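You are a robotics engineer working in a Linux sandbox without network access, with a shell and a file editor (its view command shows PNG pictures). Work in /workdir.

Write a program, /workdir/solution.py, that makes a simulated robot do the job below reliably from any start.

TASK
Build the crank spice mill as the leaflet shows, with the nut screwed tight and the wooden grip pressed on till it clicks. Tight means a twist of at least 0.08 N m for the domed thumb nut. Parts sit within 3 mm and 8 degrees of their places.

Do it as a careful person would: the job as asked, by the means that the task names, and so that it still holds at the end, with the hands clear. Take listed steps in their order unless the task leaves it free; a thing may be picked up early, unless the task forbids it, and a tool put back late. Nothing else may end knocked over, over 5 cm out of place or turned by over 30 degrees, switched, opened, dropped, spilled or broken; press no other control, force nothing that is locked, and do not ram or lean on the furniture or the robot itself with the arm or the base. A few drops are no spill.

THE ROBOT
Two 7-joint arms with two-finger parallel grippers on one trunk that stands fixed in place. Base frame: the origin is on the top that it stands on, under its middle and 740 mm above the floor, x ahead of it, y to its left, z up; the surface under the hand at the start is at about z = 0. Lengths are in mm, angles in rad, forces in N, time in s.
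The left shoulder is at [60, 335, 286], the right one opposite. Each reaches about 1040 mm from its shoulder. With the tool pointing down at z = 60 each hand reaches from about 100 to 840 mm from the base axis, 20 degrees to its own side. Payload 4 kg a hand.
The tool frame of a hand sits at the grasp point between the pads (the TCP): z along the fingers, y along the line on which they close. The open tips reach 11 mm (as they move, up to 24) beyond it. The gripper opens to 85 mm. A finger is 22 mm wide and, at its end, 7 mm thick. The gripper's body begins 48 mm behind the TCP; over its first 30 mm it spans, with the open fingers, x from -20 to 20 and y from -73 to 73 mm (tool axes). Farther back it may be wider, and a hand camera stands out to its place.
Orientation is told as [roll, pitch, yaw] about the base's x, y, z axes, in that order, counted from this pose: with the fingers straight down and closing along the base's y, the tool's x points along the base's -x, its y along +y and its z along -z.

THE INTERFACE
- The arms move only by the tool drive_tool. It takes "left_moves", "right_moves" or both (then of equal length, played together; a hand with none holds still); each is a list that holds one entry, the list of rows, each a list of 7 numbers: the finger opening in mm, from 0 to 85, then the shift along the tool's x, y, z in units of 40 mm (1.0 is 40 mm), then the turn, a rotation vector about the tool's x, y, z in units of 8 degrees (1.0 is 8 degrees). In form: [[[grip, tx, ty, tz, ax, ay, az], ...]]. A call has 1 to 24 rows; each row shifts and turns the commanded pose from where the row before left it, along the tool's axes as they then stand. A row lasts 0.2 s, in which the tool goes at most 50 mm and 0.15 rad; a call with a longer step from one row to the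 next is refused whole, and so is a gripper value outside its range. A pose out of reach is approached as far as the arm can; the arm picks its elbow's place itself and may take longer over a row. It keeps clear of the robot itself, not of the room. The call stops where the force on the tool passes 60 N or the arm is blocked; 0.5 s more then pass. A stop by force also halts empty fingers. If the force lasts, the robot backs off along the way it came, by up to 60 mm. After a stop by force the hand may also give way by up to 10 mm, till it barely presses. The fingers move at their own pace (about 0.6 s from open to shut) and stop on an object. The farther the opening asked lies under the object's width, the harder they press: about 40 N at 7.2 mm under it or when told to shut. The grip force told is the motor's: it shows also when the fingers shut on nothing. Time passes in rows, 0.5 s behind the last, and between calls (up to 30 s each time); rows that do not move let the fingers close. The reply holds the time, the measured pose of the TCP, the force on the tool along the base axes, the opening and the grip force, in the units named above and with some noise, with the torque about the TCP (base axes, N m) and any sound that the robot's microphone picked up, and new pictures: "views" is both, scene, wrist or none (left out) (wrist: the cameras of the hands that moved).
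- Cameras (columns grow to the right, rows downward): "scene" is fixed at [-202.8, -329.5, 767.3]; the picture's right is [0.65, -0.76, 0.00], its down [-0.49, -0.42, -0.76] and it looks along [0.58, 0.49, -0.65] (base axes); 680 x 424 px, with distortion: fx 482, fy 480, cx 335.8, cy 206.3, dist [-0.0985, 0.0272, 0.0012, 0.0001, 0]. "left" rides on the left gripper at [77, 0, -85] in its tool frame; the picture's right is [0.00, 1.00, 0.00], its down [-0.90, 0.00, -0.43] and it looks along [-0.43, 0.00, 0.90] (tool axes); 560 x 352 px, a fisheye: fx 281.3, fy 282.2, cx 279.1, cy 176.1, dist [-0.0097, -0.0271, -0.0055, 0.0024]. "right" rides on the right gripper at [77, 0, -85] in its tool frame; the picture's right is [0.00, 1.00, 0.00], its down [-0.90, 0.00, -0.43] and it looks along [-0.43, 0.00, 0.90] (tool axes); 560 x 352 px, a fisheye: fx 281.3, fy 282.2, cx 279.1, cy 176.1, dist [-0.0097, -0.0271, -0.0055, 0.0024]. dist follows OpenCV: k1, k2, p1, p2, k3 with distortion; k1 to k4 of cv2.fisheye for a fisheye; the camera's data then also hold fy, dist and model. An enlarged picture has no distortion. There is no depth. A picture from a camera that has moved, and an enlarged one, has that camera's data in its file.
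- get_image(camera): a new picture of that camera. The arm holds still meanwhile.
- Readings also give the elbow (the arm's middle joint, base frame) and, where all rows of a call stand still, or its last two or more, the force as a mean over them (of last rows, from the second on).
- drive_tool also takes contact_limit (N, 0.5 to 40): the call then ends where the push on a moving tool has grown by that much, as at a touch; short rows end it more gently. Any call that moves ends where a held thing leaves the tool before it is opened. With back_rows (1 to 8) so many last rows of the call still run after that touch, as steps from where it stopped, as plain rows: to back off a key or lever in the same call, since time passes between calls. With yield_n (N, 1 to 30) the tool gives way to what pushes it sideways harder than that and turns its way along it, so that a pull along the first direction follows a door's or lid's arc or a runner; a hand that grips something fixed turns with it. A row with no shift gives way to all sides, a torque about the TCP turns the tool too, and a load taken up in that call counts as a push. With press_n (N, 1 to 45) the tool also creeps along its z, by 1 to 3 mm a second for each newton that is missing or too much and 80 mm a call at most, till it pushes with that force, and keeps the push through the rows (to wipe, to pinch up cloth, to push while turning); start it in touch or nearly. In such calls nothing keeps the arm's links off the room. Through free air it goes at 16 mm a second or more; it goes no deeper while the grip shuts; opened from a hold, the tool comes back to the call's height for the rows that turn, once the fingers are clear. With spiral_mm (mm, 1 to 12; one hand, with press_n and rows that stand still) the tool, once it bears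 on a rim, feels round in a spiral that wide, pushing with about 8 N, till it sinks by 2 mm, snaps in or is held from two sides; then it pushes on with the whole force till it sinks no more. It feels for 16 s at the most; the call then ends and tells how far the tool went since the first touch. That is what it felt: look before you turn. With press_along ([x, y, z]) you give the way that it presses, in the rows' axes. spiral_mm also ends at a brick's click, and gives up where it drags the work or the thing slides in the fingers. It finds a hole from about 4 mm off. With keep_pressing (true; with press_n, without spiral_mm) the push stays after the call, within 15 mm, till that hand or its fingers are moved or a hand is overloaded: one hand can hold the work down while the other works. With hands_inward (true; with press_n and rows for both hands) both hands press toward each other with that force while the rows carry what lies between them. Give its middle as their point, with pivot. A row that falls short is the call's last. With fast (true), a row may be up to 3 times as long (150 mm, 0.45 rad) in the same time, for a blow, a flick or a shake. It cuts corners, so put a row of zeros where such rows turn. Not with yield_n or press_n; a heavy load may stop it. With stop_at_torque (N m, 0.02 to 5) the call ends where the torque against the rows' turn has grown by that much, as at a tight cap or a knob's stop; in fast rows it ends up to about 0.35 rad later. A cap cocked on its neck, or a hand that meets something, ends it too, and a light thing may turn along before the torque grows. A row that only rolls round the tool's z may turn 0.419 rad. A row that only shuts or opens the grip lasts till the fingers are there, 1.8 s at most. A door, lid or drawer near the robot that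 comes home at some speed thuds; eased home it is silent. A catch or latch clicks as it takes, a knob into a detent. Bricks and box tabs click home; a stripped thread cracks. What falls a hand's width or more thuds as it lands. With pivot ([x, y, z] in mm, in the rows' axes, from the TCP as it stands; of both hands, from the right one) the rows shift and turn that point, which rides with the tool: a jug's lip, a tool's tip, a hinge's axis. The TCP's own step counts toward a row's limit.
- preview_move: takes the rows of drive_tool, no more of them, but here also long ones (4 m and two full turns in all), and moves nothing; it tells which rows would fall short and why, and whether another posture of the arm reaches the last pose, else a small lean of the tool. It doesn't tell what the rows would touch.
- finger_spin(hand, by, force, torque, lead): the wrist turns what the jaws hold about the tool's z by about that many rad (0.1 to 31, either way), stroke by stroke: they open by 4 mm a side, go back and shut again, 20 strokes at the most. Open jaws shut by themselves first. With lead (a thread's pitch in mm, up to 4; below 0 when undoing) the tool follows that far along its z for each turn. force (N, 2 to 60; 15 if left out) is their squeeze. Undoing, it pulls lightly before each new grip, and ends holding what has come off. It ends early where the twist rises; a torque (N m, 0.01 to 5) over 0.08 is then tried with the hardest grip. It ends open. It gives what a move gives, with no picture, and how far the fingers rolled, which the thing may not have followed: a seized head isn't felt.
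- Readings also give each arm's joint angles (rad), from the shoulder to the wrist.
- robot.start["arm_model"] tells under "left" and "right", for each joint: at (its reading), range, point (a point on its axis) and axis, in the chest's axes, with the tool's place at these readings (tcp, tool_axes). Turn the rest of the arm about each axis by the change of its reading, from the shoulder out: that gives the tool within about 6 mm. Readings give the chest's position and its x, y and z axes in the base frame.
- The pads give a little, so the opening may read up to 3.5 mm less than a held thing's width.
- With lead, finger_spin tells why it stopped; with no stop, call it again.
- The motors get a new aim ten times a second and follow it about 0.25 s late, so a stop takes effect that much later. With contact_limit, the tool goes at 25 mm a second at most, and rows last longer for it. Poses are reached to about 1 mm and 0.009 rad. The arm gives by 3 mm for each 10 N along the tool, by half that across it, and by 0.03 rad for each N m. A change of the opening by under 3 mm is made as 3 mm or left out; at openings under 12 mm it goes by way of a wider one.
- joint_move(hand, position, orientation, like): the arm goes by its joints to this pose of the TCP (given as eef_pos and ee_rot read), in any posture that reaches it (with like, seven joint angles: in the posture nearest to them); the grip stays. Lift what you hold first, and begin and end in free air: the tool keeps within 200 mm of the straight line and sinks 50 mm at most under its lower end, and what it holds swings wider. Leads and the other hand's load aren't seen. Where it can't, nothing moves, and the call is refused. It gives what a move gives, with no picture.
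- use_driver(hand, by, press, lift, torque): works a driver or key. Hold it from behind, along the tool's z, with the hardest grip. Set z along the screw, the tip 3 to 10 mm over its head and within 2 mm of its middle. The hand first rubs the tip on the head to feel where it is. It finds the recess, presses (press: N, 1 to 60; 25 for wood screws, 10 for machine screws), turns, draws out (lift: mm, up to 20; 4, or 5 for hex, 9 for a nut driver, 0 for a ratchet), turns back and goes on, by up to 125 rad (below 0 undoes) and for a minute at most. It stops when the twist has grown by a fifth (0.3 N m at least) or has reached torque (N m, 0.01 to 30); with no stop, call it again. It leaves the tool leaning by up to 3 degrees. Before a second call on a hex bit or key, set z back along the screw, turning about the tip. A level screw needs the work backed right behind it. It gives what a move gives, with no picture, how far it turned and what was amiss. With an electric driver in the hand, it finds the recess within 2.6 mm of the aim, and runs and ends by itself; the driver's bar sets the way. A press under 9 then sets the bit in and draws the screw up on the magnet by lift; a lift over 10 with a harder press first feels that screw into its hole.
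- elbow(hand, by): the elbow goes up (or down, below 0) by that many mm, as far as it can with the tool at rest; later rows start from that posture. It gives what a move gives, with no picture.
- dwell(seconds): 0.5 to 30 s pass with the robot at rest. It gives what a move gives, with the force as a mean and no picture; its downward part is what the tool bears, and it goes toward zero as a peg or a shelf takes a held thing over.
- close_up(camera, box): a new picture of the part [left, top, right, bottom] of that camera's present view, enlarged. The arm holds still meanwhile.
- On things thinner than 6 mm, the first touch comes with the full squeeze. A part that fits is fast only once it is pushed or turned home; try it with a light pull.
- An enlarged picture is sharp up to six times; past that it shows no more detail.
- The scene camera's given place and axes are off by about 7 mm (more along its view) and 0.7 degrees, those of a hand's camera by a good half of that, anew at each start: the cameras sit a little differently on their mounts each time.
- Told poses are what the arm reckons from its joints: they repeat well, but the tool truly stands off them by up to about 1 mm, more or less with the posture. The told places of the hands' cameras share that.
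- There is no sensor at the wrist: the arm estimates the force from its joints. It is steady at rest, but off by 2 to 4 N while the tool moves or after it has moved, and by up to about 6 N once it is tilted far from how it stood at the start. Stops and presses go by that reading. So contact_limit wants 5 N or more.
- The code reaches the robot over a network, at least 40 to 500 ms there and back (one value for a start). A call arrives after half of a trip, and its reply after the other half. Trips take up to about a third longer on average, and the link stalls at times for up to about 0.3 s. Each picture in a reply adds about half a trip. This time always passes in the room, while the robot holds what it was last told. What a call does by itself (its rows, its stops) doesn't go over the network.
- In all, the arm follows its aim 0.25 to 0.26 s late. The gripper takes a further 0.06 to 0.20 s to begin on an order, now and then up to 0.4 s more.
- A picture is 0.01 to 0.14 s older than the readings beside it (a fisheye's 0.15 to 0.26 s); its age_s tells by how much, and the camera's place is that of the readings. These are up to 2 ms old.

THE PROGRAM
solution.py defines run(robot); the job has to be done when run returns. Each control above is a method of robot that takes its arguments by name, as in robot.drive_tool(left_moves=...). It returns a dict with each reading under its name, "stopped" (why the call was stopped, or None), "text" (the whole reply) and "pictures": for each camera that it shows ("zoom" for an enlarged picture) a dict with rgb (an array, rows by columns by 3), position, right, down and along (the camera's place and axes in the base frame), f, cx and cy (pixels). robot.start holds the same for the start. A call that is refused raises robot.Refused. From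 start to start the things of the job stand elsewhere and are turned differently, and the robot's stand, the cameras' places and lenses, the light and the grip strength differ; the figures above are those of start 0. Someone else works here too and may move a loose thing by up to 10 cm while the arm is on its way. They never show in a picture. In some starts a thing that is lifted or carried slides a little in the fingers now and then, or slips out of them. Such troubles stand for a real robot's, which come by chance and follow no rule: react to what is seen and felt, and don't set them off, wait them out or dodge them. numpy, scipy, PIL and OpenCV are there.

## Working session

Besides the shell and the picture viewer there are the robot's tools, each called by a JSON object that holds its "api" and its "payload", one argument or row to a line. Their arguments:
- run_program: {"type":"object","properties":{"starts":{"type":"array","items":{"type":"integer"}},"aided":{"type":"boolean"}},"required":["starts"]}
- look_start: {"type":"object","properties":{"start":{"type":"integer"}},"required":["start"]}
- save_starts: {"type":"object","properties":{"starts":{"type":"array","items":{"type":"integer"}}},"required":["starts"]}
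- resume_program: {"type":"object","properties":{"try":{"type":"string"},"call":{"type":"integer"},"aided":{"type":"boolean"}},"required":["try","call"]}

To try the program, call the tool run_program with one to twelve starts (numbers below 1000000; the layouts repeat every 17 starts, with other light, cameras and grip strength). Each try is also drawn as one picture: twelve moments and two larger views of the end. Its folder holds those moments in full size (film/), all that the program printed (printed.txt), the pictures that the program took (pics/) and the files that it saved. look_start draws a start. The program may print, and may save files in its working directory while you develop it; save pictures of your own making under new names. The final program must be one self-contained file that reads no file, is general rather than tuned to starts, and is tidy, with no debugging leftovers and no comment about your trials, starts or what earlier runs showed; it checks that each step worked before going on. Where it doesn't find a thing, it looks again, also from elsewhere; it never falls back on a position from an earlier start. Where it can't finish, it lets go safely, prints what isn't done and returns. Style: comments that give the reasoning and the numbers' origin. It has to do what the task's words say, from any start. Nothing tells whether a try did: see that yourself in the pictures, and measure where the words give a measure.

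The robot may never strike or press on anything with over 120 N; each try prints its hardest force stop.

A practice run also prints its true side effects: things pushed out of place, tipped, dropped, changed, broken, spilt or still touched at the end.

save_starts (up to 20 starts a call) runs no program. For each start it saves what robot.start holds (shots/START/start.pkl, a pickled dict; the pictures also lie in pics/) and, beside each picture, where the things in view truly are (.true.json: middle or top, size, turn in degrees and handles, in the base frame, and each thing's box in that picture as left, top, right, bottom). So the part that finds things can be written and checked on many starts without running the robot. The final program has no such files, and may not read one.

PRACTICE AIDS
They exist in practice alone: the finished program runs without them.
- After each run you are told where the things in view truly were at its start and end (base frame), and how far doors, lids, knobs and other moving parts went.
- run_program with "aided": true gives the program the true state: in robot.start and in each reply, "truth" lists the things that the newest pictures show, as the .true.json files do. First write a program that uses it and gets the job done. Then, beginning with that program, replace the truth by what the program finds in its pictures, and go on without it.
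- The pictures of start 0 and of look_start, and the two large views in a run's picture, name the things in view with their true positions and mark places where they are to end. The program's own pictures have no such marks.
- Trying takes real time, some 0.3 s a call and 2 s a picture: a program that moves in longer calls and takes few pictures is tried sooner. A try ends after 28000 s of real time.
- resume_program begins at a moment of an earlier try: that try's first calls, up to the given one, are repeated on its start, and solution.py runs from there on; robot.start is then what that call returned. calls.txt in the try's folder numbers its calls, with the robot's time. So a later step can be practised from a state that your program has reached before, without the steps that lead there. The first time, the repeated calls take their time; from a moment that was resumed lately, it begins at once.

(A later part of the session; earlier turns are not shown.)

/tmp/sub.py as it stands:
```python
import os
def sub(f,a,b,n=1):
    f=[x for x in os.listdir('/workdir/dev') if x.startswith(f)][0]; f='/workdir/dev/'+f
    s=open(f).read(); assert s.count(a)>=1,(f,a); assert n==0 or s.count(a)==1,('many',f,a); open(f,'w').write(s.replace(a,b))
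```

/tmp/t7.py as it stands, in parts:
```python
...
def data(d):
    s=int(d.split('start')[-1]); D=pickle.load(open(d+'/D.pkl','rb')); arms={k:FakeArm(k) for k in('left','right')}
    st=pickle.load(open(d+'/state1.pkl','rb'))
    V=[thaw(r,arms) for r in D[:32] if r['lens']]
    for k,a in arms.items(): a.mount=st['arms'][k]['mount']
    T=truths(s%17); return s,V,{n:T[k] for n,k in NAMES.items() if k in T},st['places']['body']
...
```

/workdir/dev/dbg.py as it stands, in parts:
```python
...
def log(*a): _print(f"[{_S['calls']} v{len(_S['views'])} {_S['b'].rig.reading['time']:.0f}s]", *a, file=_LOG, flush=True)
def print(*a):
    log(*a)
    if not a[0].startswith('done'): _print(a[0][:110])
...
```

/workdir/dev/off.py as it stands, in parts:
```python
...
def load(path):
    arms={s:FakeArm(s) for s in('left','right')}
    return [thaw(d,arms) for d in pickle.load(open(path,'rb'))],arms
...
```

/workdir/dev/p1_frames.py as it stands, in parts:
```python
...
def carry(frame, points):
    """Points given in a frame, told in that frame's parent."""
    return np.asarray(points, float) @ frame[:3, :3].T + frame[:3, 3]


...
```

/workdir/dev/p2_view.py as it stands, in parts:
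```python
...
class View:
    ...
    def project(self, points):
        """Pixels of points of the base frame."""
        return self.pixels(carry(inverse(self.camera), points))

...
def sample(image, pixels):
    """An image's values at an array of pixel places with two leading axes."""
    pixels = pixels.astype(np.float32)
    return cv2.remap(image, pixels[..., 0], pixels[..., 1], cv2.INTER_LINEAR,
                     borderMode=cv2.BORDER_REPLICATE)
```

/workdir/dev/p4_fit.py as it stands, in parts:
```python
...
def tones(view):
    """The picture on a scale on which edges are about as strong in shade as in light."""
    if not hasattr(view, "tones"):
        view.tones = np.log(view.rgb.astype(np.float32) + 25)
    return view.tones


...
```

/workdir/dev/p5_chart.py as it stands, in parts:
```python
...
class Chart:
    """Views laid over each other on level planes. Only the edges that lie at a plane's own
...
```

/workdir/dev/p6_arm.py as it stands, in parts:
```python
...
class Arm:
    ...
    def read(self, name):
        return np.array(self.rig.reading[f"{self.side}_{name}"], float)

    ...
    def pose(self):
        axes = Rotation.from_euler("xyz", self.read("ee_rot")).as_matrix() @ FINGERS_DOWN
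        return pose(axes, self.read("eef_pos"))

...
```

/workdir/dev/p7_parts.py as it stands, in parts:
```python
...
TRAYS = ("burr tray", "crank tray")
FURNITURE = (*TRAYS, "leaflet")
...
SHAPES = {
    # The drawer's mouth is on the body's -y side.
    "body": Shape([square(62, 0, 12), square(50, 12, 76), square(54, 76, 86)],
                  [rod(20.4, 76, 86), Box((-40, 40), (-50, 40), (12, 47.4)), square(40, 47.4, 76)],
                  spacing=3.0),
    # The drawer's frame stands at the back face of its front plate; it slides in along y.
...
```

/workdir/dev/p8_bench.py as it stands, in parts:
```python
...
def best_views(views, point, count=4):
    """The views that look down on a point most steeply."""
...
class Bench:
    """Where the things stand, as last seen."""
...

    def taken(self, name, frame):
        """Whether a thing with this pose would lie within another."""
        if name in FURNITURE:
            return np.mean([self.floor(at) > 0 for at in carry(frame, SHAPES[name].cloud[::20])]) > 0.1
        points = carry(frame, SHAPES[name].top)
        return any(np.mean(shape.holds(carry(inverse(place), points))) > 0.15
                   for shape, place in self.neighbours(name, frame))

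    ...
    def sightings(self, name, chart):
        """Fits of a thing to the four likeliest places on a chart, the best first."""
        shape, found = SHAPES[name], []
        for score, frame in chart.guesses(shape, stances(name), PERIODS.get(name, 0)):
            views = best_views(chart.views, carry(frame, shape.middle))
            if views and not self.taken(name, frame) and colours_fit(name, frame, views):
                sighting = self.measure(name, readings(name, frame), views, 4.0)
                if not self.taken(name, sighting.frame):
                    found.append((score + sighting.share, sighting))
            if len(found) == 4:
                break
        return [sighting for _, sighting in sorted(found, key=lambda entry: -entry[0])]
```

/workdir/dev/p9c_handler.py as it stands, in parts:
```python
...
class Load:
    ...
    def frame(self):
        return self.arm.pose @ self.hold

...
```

```bash
cd /workdir; cat > /tmp/e2.py <<'EOF'
exec(open('/tmp/sub.py').read())
sub('p8', '''    def taken(self, name, frame):
        """Whether a thing with this pose would lie within another."""
        if name in FURNITURE:
''', '''    def ruled_out(self, name, frame):
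        """Whether a thing with this pose would lie within another. The lines printed on the
        leaflet look like its edges; but it stands right behind the body, facing the robot."""
        if name == "leaflet":
            behind, aside, _ = frame[:3, 3] - self.places["body"][:3, 3]
            return behind < 80 or abs(aside) > 70 or frame[0, 1] < np.cos(0.2)
        if name in TRAYS:
''')
sub('p8', 'self.taken(', 'self.ruled_out(', 0)
EOF
python3 /tmp/e2.py
cat > /tmp/t8.py <<'EOF'
import sys
src=open('/tmp/t7.py').read().split("if __name__")[0]; exec(src)
for d in sorted(glob.glob(f'/workdir/runs/027*'))[int(sys.argv[1])::2]:
    s,V,T,body=data(d); by=body[1,3]; out=[]
    for off in (0,1.7,3.1):
        ch=Chart(V,(-50,by-440+off),(720,by+480)); B=Bench(); B.places['body']=body
        G=B.sightings('leaflet',ch)
        out.append(' '.join(f"{g.share:.2f}@{g.frame[0,3]+96-T['leaflet']['centre'][0]:.0f},{g.frame[1,3]-T['leaflet']['centre'][1]:.0f}" for g in G[:3]))
    B.places=dict(pickle.load(open(d+'/state1.pkl','rb'))['places']); B.places.pop('collar')
    G=B.sightings('collar',ch)
    print(s,' | '.join(out),'  collar',[(round(g.share,2),np.round(g.frame[:2,3]).tolist()) for g in G[:3] if g.share>.35],flush=True)
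EOF
(OMP_NUM_THREADS=1 python3 /tmp/t8.py 0 > /tmp/o0 & OMP_NUM_THREADS=1 python3 /tmp/t8.py 1 > /tmp/o1; wait); cat /tmp/o0 /tmp/o1
python3 - <<'EOF'
import re,glob,collections
st=collections.defaultdict(list)
for f in glob.glob('/workdir/runs/027*/log.txt'):
    for l in open(f):
        m=re.search(r'inspect \w+ ([a-z ]+) (True|False) \[([^\]]*)\]',l)
        if m: v=list(map(float,m[3].split())); st[m[1],m[2]].append(round(sum(v)/len(v),2))
for k,v in sorted(st.items()): print(k,min(v),max(v),len(v))
EOF
```

```text
1 0.54@3,-8 0.24@-1,61 0.18@-0,40 | 0.56@1,-0 0.24@-1,61 0.35@-35,-2 | 0.56@1,-0 0.24@-1,61 0.27@-78,94   collar [(0.44, [344.0, -296.0]), (0.39, [698.0, -151.0])]
11 0.44@-1,-1 0.29@0,66 0.26@-27,121 | 0.49@-0,-0 0.29@0,66 0.20@-33,1 | 0.49@-0,-0 0.29@0,66 0.20@-33,1   collar [(0.45, [351.0, -130.0])]
2 0.50@-0,3 0.31@1,65 0.31@-1,-49 | 0.50@-0,3 0.31@1,65 0.29@-1,-50 | 0.50@-0,3 0.31@1,65 0.31@-1,-49   collar [(0.44, [401.0, -280.0]), (0.54, [476.0, 76.0]), (0.35, [470.0, -449.0])]
4 0.19@-115,-23 | 0.19@-115,-23 | 0.21@-125,-11   collar [(0.5, [402.0, -79.0]), (0.39, [435.0, -143.0])]
6 0.48@0,5 0.37@2,68 0.26@-1,-33 | 0.49@0,5 0.37@2,68 0.25@-1,-33 | 0.49@0,5 0.37@2,68 0.25@-1,-33   collar [(0.4, [375.0, -305.0]), (0.42, [713.0, -201.0])]
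8  |  | 0.26@1,34   collar [(0.53, [402.0, 20.0])]
10 0.50@0,-1 0.29@-1,-37 0.20@2,52 | 0.50@0,-1 0.29@-1,-37 0.19@-44,-59 | 0.50@0,-1 0.29@-1,-37 0.20@2,52   collar [(0.4, [383.0, -299.0])]
12 0.56@1,2 0.20@1,42 0.20@0,71 | 0.56@1,2 0.21@1,42 0.19@1,72 | 0.45@2,-2 0.21@1,43 0.20@-0,71   collar [(0.53, [352.0, 70.0]), (0.36, [404.0, 128.0])]
3 0.51@1,-2 0.31@-2,-89 0.28@0,-44 | 0.51@1,-2 0.31@-2,-88 0.27@0,-51 | 0.51@1,-2 0.31@-2,-91 0.28@0,-44   collar [(0.58, [401.0, -280.0])]
5 0.61@7,-14 0.35@9,52 0.28@6,-69 | 0.61@7,-14 0.35@9,52 | 0.61@7,-14 0.35@9,52   collar [(0.44, [300.0, 20.0])]
7 0.42@0,-1 0.29@0,63 0.22@0,50 | 0.42@0,-1 0.28@0,63 0.23@0,50 | 0.42@0,-1 0.28@0,63 0.23@0,50   collar [(0.62, [401.0, -80.0]), (0.38, [714.0, 421.0])]
9 0.52@2,-4 0.29@2,65 0.34@105,39 | 0.57@2,3 0.37@2,90 0.29@2,65 | 0.57@2,3 0.35@2,92 0.29@2,65   collar [(0.52, [363.0, -278.0]), (0.5, [706.0, -128.0]), (0.46, [474.0, 79.0])]
('body', 'False') 0.1 0.1 1
('body', 'True') 0.48 0.65 40
('collar', 'True') 0.76 0.81 7
('cover', 'True') 0.45 0.83 7
('crank', 'False') 0.15 0.29 5
('crank', 'True') 0.53 0.71 20
('drawer', 'False') 0.31 0.31 1
('drawer', 'True') 0.53 0.65 18
('grip', 'True') 0.43 0.48 4
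('hopper', 'True') 0.6 0.71 8
('nut', 'True') 0.56 0.59 4
('ring burr', 'True') 0.64 0.74 8
('setting ring', 'True') 0.64 0.7 7
('spindle', 'True') 0.56 0.67 8
```

```bash
cd /workdir; cat > /tmp/t9.py <<'EOF'
import sys
src=open('/tmp/t7.py').read().split("if __name__")[0]; exec(src)
for d in sorted(glob.glob(f'/workdir/runs/027*')):
    s,V,T,body=data(d); out=[]
    def tone(name,F):
        vs=best_views(V,F[:3,3]); p=carry(F,SHAPES[name].top)
        g=np.vstack([sample(tones(v),v.project(p)[None])[0] for v in vs]); return np.percentile(g[:,1],[30,55,80]).round(1), np.median(g[:,1]-g[:,2]).round(2)
    c=T['collar']['centre']; sp=T['spindle']['centre']
    print(s,'collar',*tone('collar',pose(None,[c[0],c[1],4])),'socket',*tone('collar',pose(None,[sp[0],sp[1],4])),'tray',*tone('collar',pose(None,[c[0]+25,c[1]+10,-8])))
EOF
OMP_NUM_THREADS=1 python3 /tmp/t9.py; python3 - <<'EOF'
import pickle
D=pickle.load(open('/workdir/runs/027_start2/D.pkl','rb')); print([(i,d['tag']) for i,d in enumerate(D) if 55<i<75])
EOF
```

```text
1 collar [5.  5.2 5.4] 0.09 socket [4.3 4.3 4.4] 0.11 tray [5.4 5.5 5.6] 0.15
10 collar [4.7 5.  5.2] 0.12 socket [4.  4.  4.1] 0.13 tray [5.2 5.2 5.2] 0.17
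11 collar [4.9 5.  5.2] 0.13 socket [4.2 4.3 4.3] 0.12 tray [5.3 5.3 5.4] 0.17
12 collar [4.8 4.9 5.3] 0.15 socket [4.4 4.5 4.6] 0.17 tray [5.2 5.3 5.4] 0.19
2 collar [5.  5.1 5.2] 0.11 socket [4.2 4.3 4.3] 0.11 tray [5.5 5.5 5.5] 0.16
3 collar [5.  5.3 5.5] 0.08 socket [4.3 4.3 4.3] 0.11 tray [5.4 5.4 5.5] 0.15
4 collar [4.8 4.9 5. ] 0.16 socket [4.1 4.2 4.2] 0.15 tray [5.2 5.2 5.2] 0.2
5 collar [5.  5.  5.2] 0.06 socket [4.2 4.3 4.4] 0.05 tray [5.3 5.3 5.3] 0.11
6 collar [5.  5.1 5.2] 0.09 socket [4.2 4.2 4.3] 0.09 tray [5.4 5.4 5.4] 0.14
7 collar [4.9 5.  5.4] 0.13 socket [4.2 4.3 4.4] 0.11 tray [5.3 5.4 5.4] 0.17
8 collar [4.9 5.  5.1] 0.12 socket [4.1 4.2 4.3] 0.13 tray [5.2 5.2 5.3] 0.18
9 collar [4.7 4.9 5.2] 0.11 socket [4.  4.1 4.2] 0.1 tray [5.2 5.2 5.4] 0.15
[(56, 'grasp'), (57, 'check'), (58, 'sight_body'), (59, 'inspect'), (60, 'inspect'), (61, 'grasp'), (62, 'grasp'), (63, 'check'), (64, 'sight_body'), (65, 'inspect'), (66, 'inspect'), (67, 'grasp'), (68, 'grasp'), (69, 'check'), (70, 'sight_entry'), (71, 'inspect'), (72, 'inspect'), (73, 'grasp'), (74, 'grasp')]
```

```bash
cd /workdir; ls; ls dev; wc -l dev/p*.py dev/dbg.py; cat dev/mk.sh; cat /tmp/sub.py
```

```text
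dev
log.txt
pics
runs
shots
solution.py
start0
M.pkl
ba.py
base0.py
dbg.py
layouts.py
lg.sh
mk.sh
models0.py
mont.py
off.py
old
ov.py
p1_frames.py
p2_view.py
p3_shape.py
p4_fit.py
p5_chart.py
p6_arm.py
p7_parts.py
p8_bench.py
p9a_mover.py
p9b_finder.py
p9c_handler.py
p9d_builder.py
pr.sh
sheet.py
   121 dev/p1_frames.py
    75 dev/p2_view.py
   204 dev/p3_shape.py
   141 dev/p4_fit.py
    89 dev/p5_chart.py
   220 dev/p6_arm.py
    83 dev/p7_parts.py
   107 dev/p8_bench.py
   127 dev/p9a_mover.py
   168 dev/p9b_finder.py
   279 dev/p9c_handler.py
   475 dev/p9d_builder.py
   117 dev/dbg.py
  2206 total
# sh dev/mk.sh [run step]: debug build, optionally resuming a run at a step;  sh dev/mk.sh final
cd /workdir
if [ "$1" = final ]; then cat dev/p[0-9]*_*.py > solution.py; else cat dev/p[0-9]*_*.py dev/dbg.py > solution.py; fi
if [ -n "$2" ]; then python3 - "$1" "$2" <<'PY'
import sys,glob,base64,pickle
d=sorted(glob.glob(f'/workdir/runs/{sys.argv[1]}*'))[-1]; b=open(f'{d}/state{sys.argv[2]}.pkl','rb').read()
s=open('solution.py').read().replace('#RESUME#','RESUME = %r'%base64.b64encode(b)); open('solution.py','w').write(s)
print(d.split('/')[-1],'call',pickle.loads(b)['call'])
PY
fi
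python3 -m pyflakes solution.py 2>/dev/null | grep -v redefinition; python3 -c "exec(open('solution.py').read())"
import os
def sub(f,a,b,n=1):
    f=[x for x in os.listdir('/workdir/dev') if x.startswith(f)][0]; f='/workdir/dev/'+f
    s=open(f).read(); assert s.count(a)>=1,(f,a); assert n==0 or s.count(a)==1,('many',f,a); open(f,'w').write(s.replace(a,b))
```

```bash
cd /workdir/dev; cat p1_*.py p2_*.py p3_*.py
```

```text
import collections
import functools
import itertools

import cv2
import numpy as np
from scipy.optimize import least_squares
from scipy.spatial.transform import Rotation

# ======================================================================================
# Frames. A pose is a 4 x 4 matrix; lengths are in mm and angles in rad.
# ======================================================================================

UP = np.array([0.0, 0.0, 1.0])
FINGERS_DOWN = np.diag([-1.0, 1.0, -1.0])  # the tool's axes at roll = pitch = yaw = 0


class Trouble(Exception):
    """A step didn't work out. The text says what was seen or felt."""


def pose(rotation=None, place=(0, 0, 0)):
    matrix = np.eye(4)
    if rotation is not None:
        matrix[:3, :3] = rotation
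    matrix[:3, 3] = place
    return matrix


def inverse(frame):
    return pose(frame[:3, :3].T, -frame[:3, :3].T @ frame[:3, 3])


def carry(frame, points):
    """Points given in a frame, told in that frame's parent."""
    return np.asarray(points, float) @ frame[:3, :3].T + frame[:3, 3]


def shifted(frame, by):
    return pose(frame[:3, :3], frame[:3, 3] + by)


def turn(vector):
    return Rotation.from_rotvec(np.array(vector, float)).as_matrix()


def turn_vector(rotation):
    return Rotation.from_matrix(rotation).as_rotvec()


def about_z(angle):
    return turn([0, 0, angle])


def unit(vectors):
    vectors = np.asarray(vectors, float)
    return vectors / (np.linalg.norm(vectors, axis=-1, keepdims=True) + 1e-12)


def wrap(angle, period=2 * np.pi):
    return (angle + period / 2) % period - period / 2


def heading(vector):
    return np.arctan2(vector[1], vector[0])


def level(angle):
    """The level unit vector with that heading."""
    return np.array([np.cos(angle), np.sin(angle), 0.0])


def angle_between(a, b):
    return np.arctan2(np.linalg.norm(np.cross(a, b)), np.dot(a, b))


def angle_about(axis, a, b):
    """The signed angle from direction a to direction b, both square to the axis."""
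    return np.arctan2(np.cross(a, b) @ axis, np.dot(a, b))


def turn_onto(a, b):
    """The shortest turn that takes direction a to direction b."""
    return turn(unit(np.cross(a, b)) * angle_between(a, b))


def downward(yaw, lean=0.0):
    """Tool axes with the fingers down, then leant about the line on which they close.
    A lean below 0 swings the fingertips ahead, away from the camera's side."""
    return about_z(yaw) @ turn([0, lean, 0]) @ FINGERS_DOWN


def blend(a, b, share):
    between = turn_vector(a[:3, :3].T @ b[:3, :3])
    return pose(a[:3, :3] @ turn(share * between), a[:3, 3] + share * (b[:3, 3] - a[:3, 3]))


def circle(count):
    return np.arange(count) * 2 * np.pi / count


def ball(centre, radius):
    """Six points that span a ball."""
    return centre + radius * np.vstack([np.eye(3), -np.eye(3)])


def upright(frame, height):
    """The level frame over the same spot and with the same heading, at that height."""
    return pose(about_z(heading(frame[:3, 0])), [*frame[:2, 3], height])


def tilt(frame):
    return angle_between(frame[:3, 2], UP)


def gap(a, b):
    """How far two poses are apart, as (mm, rad)."""
    return (np.linalg.norm(a[:3, 3] - b[:3, 3]),
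            np.linalg.norm(turn_vector(a[:3, :3].T @ b[:3, :3])))


# ======================================================================================
# Pictures
# ======================================================================================

def told_camera(picture):
    axes = np.stack([picture["right"], picture["down"], picture["along"]], axis=1)
    return pose(Rotation.from_matrix(axes).as_matrix(), picture["position"])


class View:
    """A picture with its lens and its place. A hand camera's place is reckoned from the
    tool's pose and the arm's mount, so that a later calibration improves old views too."""

    def __init__(self, picture, arm=None):
        self.rgb = np.ascontiguousarray(picture["rgb"])
        self.focal = np.array([picture["f"], picture.get("fy", picture["f"])], float)
        self.centre = np.array([picture["cx"], picture["cy"]], float)
        self.lens = picture.get("model")
        self.dist = picture.get("dist")
        self.size = np.array(self.rgb.shape[1::-1])
        self.told = told_camera(picture)
        self.arm = arm
        self.tool = arm.pose if arm else None
        self.opening = arm.width if arm else None

    @property
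    def camera(self):
        return self.tool @ self.arm.mount if self.arm else self.told

    def project(self, points):
        """Pixels of points of the base frame."""
        return self.pixels(carry(inverse(self.camera), points))

    def pixels(self, points):
        """Pixels of points of the camera's frame, by OpenCV's lens models."""
        across, depth = points[..., :2], points[..., 2:]
        if self.lens == "fisheye":
            radius = np.linalg.norm(across, axis=-1, keepdims=True) + 1e-9
            angle = np.minimum(np.arctan2(radius, depth), 1.5)
            flat = across / radius * angle * np.polyval([*self.dist[::-1], 1], angle ** 2)
        else:
            flat = across / np.maximum(depth, 1e-3)
            if self.lens:
                k1, k2, p1, p2, k3 = self.dist
                x, y = flat[..., :1], flat[..., 1:]
                r2 = x * x + y * y
                skew = np.concatenate([2 * p1 * x * y + p2 * (r2 + 2 * x * x),
                                       2 * p2 * x * y + p1 * (r2 + 2 * y * y)], axis=-1)
                flat = flat * np.polyval([k3, k2, k1, 1], r2) + skew
        return flat * self.focal + self.centre

    def rays(self, pixels):
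        """Unit rays in the camera's frame, for a fisheye or an enlarged picture."""
        flat = (np.asarray(pixels, float) - self.centre) / self.focal
        if self.lens != "fisheye":
            return unit(np.concatenate([flat, np.ones_like(flat[..., :1])], axis=-1))
        radius = angle = np.linalg.norm(flat, axis=-1, keepdims=True) + 1e-9
        for _ in range(10):
            angle = radius / np.polyval([*self.dist[::-1], 1], angle ** 2)
        return np.concatenate([flat / radius * np.sin(angle), np.cos(angle)], axis=-1)

    def shows(self, pixels, margin=2):
        inside = np.all((pixels >= margin) & (pixels <= self.size - 1 - margin), axis=-1)
        if self.lens == "fisheye":  # its corners are black beyond about 1 rad off the axis
            inside &= np.linalg.norm((pixels - self.centre) / self.focal, axis=-1) < 0.97
        return inside


def sample(image, pixels):
    """An image's values at an array of pixel places with two leading axes."""
    pixels = pixels.astype(np.float32)
    return cv2.remap(image, pixels[..., 0], pixels[..., 1], cv2.INTER_LINEAR,
                     borderMode=cv2.BORDER_REPLICATE)


# ======================================================================================
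# Shapes: solids that tell which of their edges a camera can see
# ======================================================================================

SKIN = 0.25  # solids count as this much thinner, so that they don't hide their own edges


def line_edge(a, b, spacing):
    """Rows of (point, direction) along a straight edge, short of its corners."""
    a, b = np.array(a, float), np.array(b, float)
    count = max(2, int(np.linalg.norm(b - a) / spacing))
    points = a + np.outer((np.arange(count) + 0.5) / count, b - a)
    return np.hstack([points, np.tile(unit(b - a), (count, 1))])


def ring_edge(radius, height, count):
    angle = circle(count)
    cos, sin, zero = np.cos(angle), np.sin(angle), np.zeros(count)
    return np.stack([radius * cos, radius * sin, zero + height, -sin, cos, zero], axis=1)


class Box:
    """A block, given by its extent along x, y and z."""

    def __init__(self, x, y, z):
        self.low, self.high = np.sort(np.array([x, y, z], float), axis=1).T
        self.corners = np.array(list(itertools.product(*zip(self.low, self.high))))

    def holds(self, points, skin=SKIN):
        inside = np.abs(points - (self.low + self.high) / 2) < (self.high - self.low) / 2 - skin
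        return inside[..., 0] & inside[..., 1] & inside[..., 2]

    def distance(self, points):
        outside = np.maximum(self.low - points, points - self.high)
        return np.linalg.norm(np.maximum(outside, 0), axis=-1) + np.minimum(outside.max(-1), 0)

    def crossed(self, points, eye):
        """Whether the block lies between each point and the eye."""
        ends = (np.array([self.low, self.high])[:, None] - points) / (eye - points + 1e-9)
        enter, leave = ends.min(axis=0).max(axis=-1), ends.max(axis=0).min(axis=-1)
        return (enter < leave) & (leave > 0) & (enter < 1)

    def edges(self, _eye, spacing):
        found = []
        for axis in range(3):
            for picks in ((0, 0), (0, 1), (1, 0), (1, 1)):
                a = np.where(np.insert(picks, axis, 0), self.high, self.low)
                b = np.where(np.insert(picks, axis, 1), self.high, self.low)
                found.append(line_edge(a, b, spacing))
        return np.vstack(found)

    def surface(self, spacing):
        ticks = [np.linspace(a, b, int(np.ceil((b - a) / spacing)) + 1)
                 for a, b in zip(self.low, self.high)]
        points = np.stack(np.meshgrid(*ticks), axis=-1).reshape(-1, 3)
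        return points[~self.holds(points)]


class Lathe:
    """A turned solid: its section as (radius, height) corners, counter-clockwise."""

    GRID = 10  # cells to the mm in the table of what is inside

    def __init__(self, section):
        self.section = np.array(section, float)
        self.origin = np.array([-1.0, self.section[:, 1].min() - 1])
        cells = np.round((self.section - self.origin) * self.GRID).astype(np.int32)
        cells[self.section[:, 0] == 0, 0] = 0
        filled = cv2.fillPoly(np.zeros(cells.max(axis=0)[::-1] + self.GRID, np.uint8), [cells], 1)
        self.depth = (cv2.distanceTransform(filled, cv2.DIST_L2, 3)
                      - cv2.distanceTransform(1 - filled, cv2.DIST_L2, 3)) / self.GRID

    def holds(self, points, skin=SKIN):
        column = (np.hypot(points[..., 0], points[..., 1]) - self.origin[0]) * self.GRID
        row = (points[..., 2] - self.origin[1]) * self.GRID
        return self.depth[np.clip(row, 0, self.depth.shape[0] - 1).astype(int),
                          np.clip(column, 0, self.depth.shape[1] - 1).astype(int)] > skin

    def edges(self, eye, spacing):
        """Sharp corners, and the outline where the surface turns away from the eye."""
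        sides = np.roll(self.section, -1, axis=0) - self.section
        normals = unit(sides[:, ::-1] * [1, -1])
        found = []
        for k, (radius, height) in enumerate(self.section):
            if radius > 0:
                ring = ring_edge(radius, height, int(np.clip(2 * np.pi * radius / spacing, 16, 96)))
                if normals[k - 1] @ normals[k] > np.cos(0.55):  # too blunt to show by itself
                    sight = np.stack([ring[:, :2] @ eye[:2] / radius - radius,
                                      eye[2] - ring[:, 2]], axis=1)
                    ring = ring[(sight @ normals[k - 1]) * (sight @ normals[k]) < 0]
                found.append(ring)
            outward, upward = normals[k]
            if outward > 0.05 and np.linalg.norm(sides[k]) > 1.5:
                cosine = (radius - upward * (eye[2] - height) / outward) / np.hypot(*eye[:2] + 1e-9)
                for sign in (-1, 1) if abs(cosine) < 0.97 else ():
                    ray = level(heading(eye) + sign * np.arccos(cosine))
                    far = self.section[k] + sides[k]
                    found.append(line_edge(radius * ray + height * UP, far[0] * ray + far[1] * UP,
                                           spacing))
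        return np.vstack(found)

    def surface(self, spacing):
        rings = []
        for a, b in zip(self.section, np.roll(self.section, -1, axis=0)):
            for radius, height in np.linspace(a, b, int(np.linalg.norm(b - a) / spacing) + 2)[:-1]:
                rings.append(ring_edge(radius, height, int(2 * np.pi * radius / spacing) + 4))
        return np.vstack(rings)[:, :3]


class Placed:
    """A solid that is shifted or turned within its shape."""

    def __init__(self, solid, place, rotation=None):
        self.solid, self.frame = solid, pose(rotation, place)

    @property
    def corners(self):
        return carry(self.frame, self.solid.corners)

    def distance(self, points):
        return self.solid.distance(carry(inverse(self.frame), points))

    def holds(self, points, skin=SKIN):
        return self.solid.holds(carry(inverse(self.frame), points), skin)

    def edges(self, eye, spacing):
        found = self.solid.edges(carry(inverse(self.frame), eye), spacing)
        return np.hstack([carry(self.frame, found[:, :3]), found[:, 3:] @ self.frame[:3, :3].T])

    def surface(self, spacing):
        return carry(self.frame, self.solid.surface(spacing))


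class Shape:
    """Solids less hollows. `grain` is how far the real edges stray from these (mm)."""

    def __init__(self, solids, hollows=(), spacing=2.0, grain=0.15):
        self.solids, self.hollows = list(solids), list(hollows)
        self.spacing, self.grain = spacing, grain
        cloud = np.vstack([piece.surface(5.0) for piece in self.solids + self.hollows])
        self.cloud = cloud[self.holds(cloud, -SKIN) & ~self.holds(cloud)]
        self.low, self.high = self.cloud.min(axis=0), self.cloud.max(axis=0)
        self.box, self.middle = Box(*zip(self.low, self.high)), (self.low + self.high) / 2
        self.reach = np.linalg.norm(self.cloud - self.middle, axis=1).max()

    def holds(self, points, skin=SKIN):
        inside = np.any([piece.holds(points, skin) for piece in self.solids], axis=0)
        for piece in self.hollows:
            inside &= ~piece.holds(points, -skin)
        return inside

    def top(self):
        """Points on the faces that show from above, a little in from their edges."""
        ticks = [np.arange(a, b, step) for a, b, step in zip(self.low, self.high, (2, 2, 0.5))]
        grid = np.stack(np.meshgrid(*ticks), axis=-1)[:, :, ::-1]
        inside = self.holds(grid, 0.6)
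        return grid[(*np.indices(inside.shape[:2]), inside.argmax(axis=2))][inside.any(axis=2)]

    def hides(self, points, eye):
        """Whether the shape lies between each point and the eye (all in the shape's frame)."""
        sight = unit(eye - points)
        nearest = np.einsum("ij,ij->i", self.middle - points, sight)
        aside = np.linalg.norm(points + nearest[:, None] * sight - self.middle, axis=1)
        near = (aside < self.reach) & (nearest > -self.reach)
        steps = np.maximum(nearest[near] - self.reach, 0.5)[:, None] + np.linspace(
            0, 2 * self.reach, int(min(self.reach * 2.5, 90)))
        hidden = np.zeros(len(points), bool)
        hidden[near] = self.holds(points[near, None] + steps[..., None] * sight[near, None]).any(1)
        return hidden

    def edges(self, eye):
        """Rows of (point, direction) on the edges that show from the eye."""
        return self.edges_from(tuple(np.round(eye / 5) * 5 + 0.1))  # 5 mm change next to nothing

    @functools.lru_cache(maxsize=400)
    def edges_from(self, eye):
        eye = np.array(eye)
        found = np.vstack([piece.edges(eye, self.spacing) for piece in self.solids + self.hollows])
        found = found[self.holds(found[:, :3], -SKIN) & ~self.holds(found[:, :3])]
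        return found[~self.hides(found[:, :3], eye)]


def tip_reach(opening):
    """How far the fingertips stand beyond the TCP: they swing on links 57 mm long, from
    11 mm when open to 24 mm when nearly shut."""
    return np.sqrt(57.0 ** 2 - (opening / 2 - 6.5) ** 2) - 33.3


@functools.lru_cache(maxsize=200)
def gripper(opening):
    """The gripper as blocks in the tool's frame, measured in pictures from the other hand.
    First come the wrist, the block behind it and the camera, which its own camera can't see."""
    tip, half = tip_reach(opening), opening / 2
    blocks = [Box((-44, 44), (-44, 44), (-340, -98)), Box((-70, -35), (-19, 19), (-130, -83)),
              Box((35, 98), (-22, 22), (-130, -82)), Box((-20, 20), (-43, 43), (-100, -48))]
    links = np.linspace((half, half + 32, tip - 42), (0, 63 + 0.1 * opening, -70 - 0.3 * opening), 5)
    for side in (-1, 1):
        blocks += [Box((-11, 11), (side * half, side * (half + 7)), (tip - 38, tip)),
                   Box((-8, 8), (side * half, side * (half + 14)), (tip - 45, tip - 6))]
        for lower, upper in zip(links, links[1:]):
            blocks.append(Box((-16, 16), (side * upper[0], side * max(lower[1], upper[1])),
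                              (lower[2], upper[2])))
    return blocks
```

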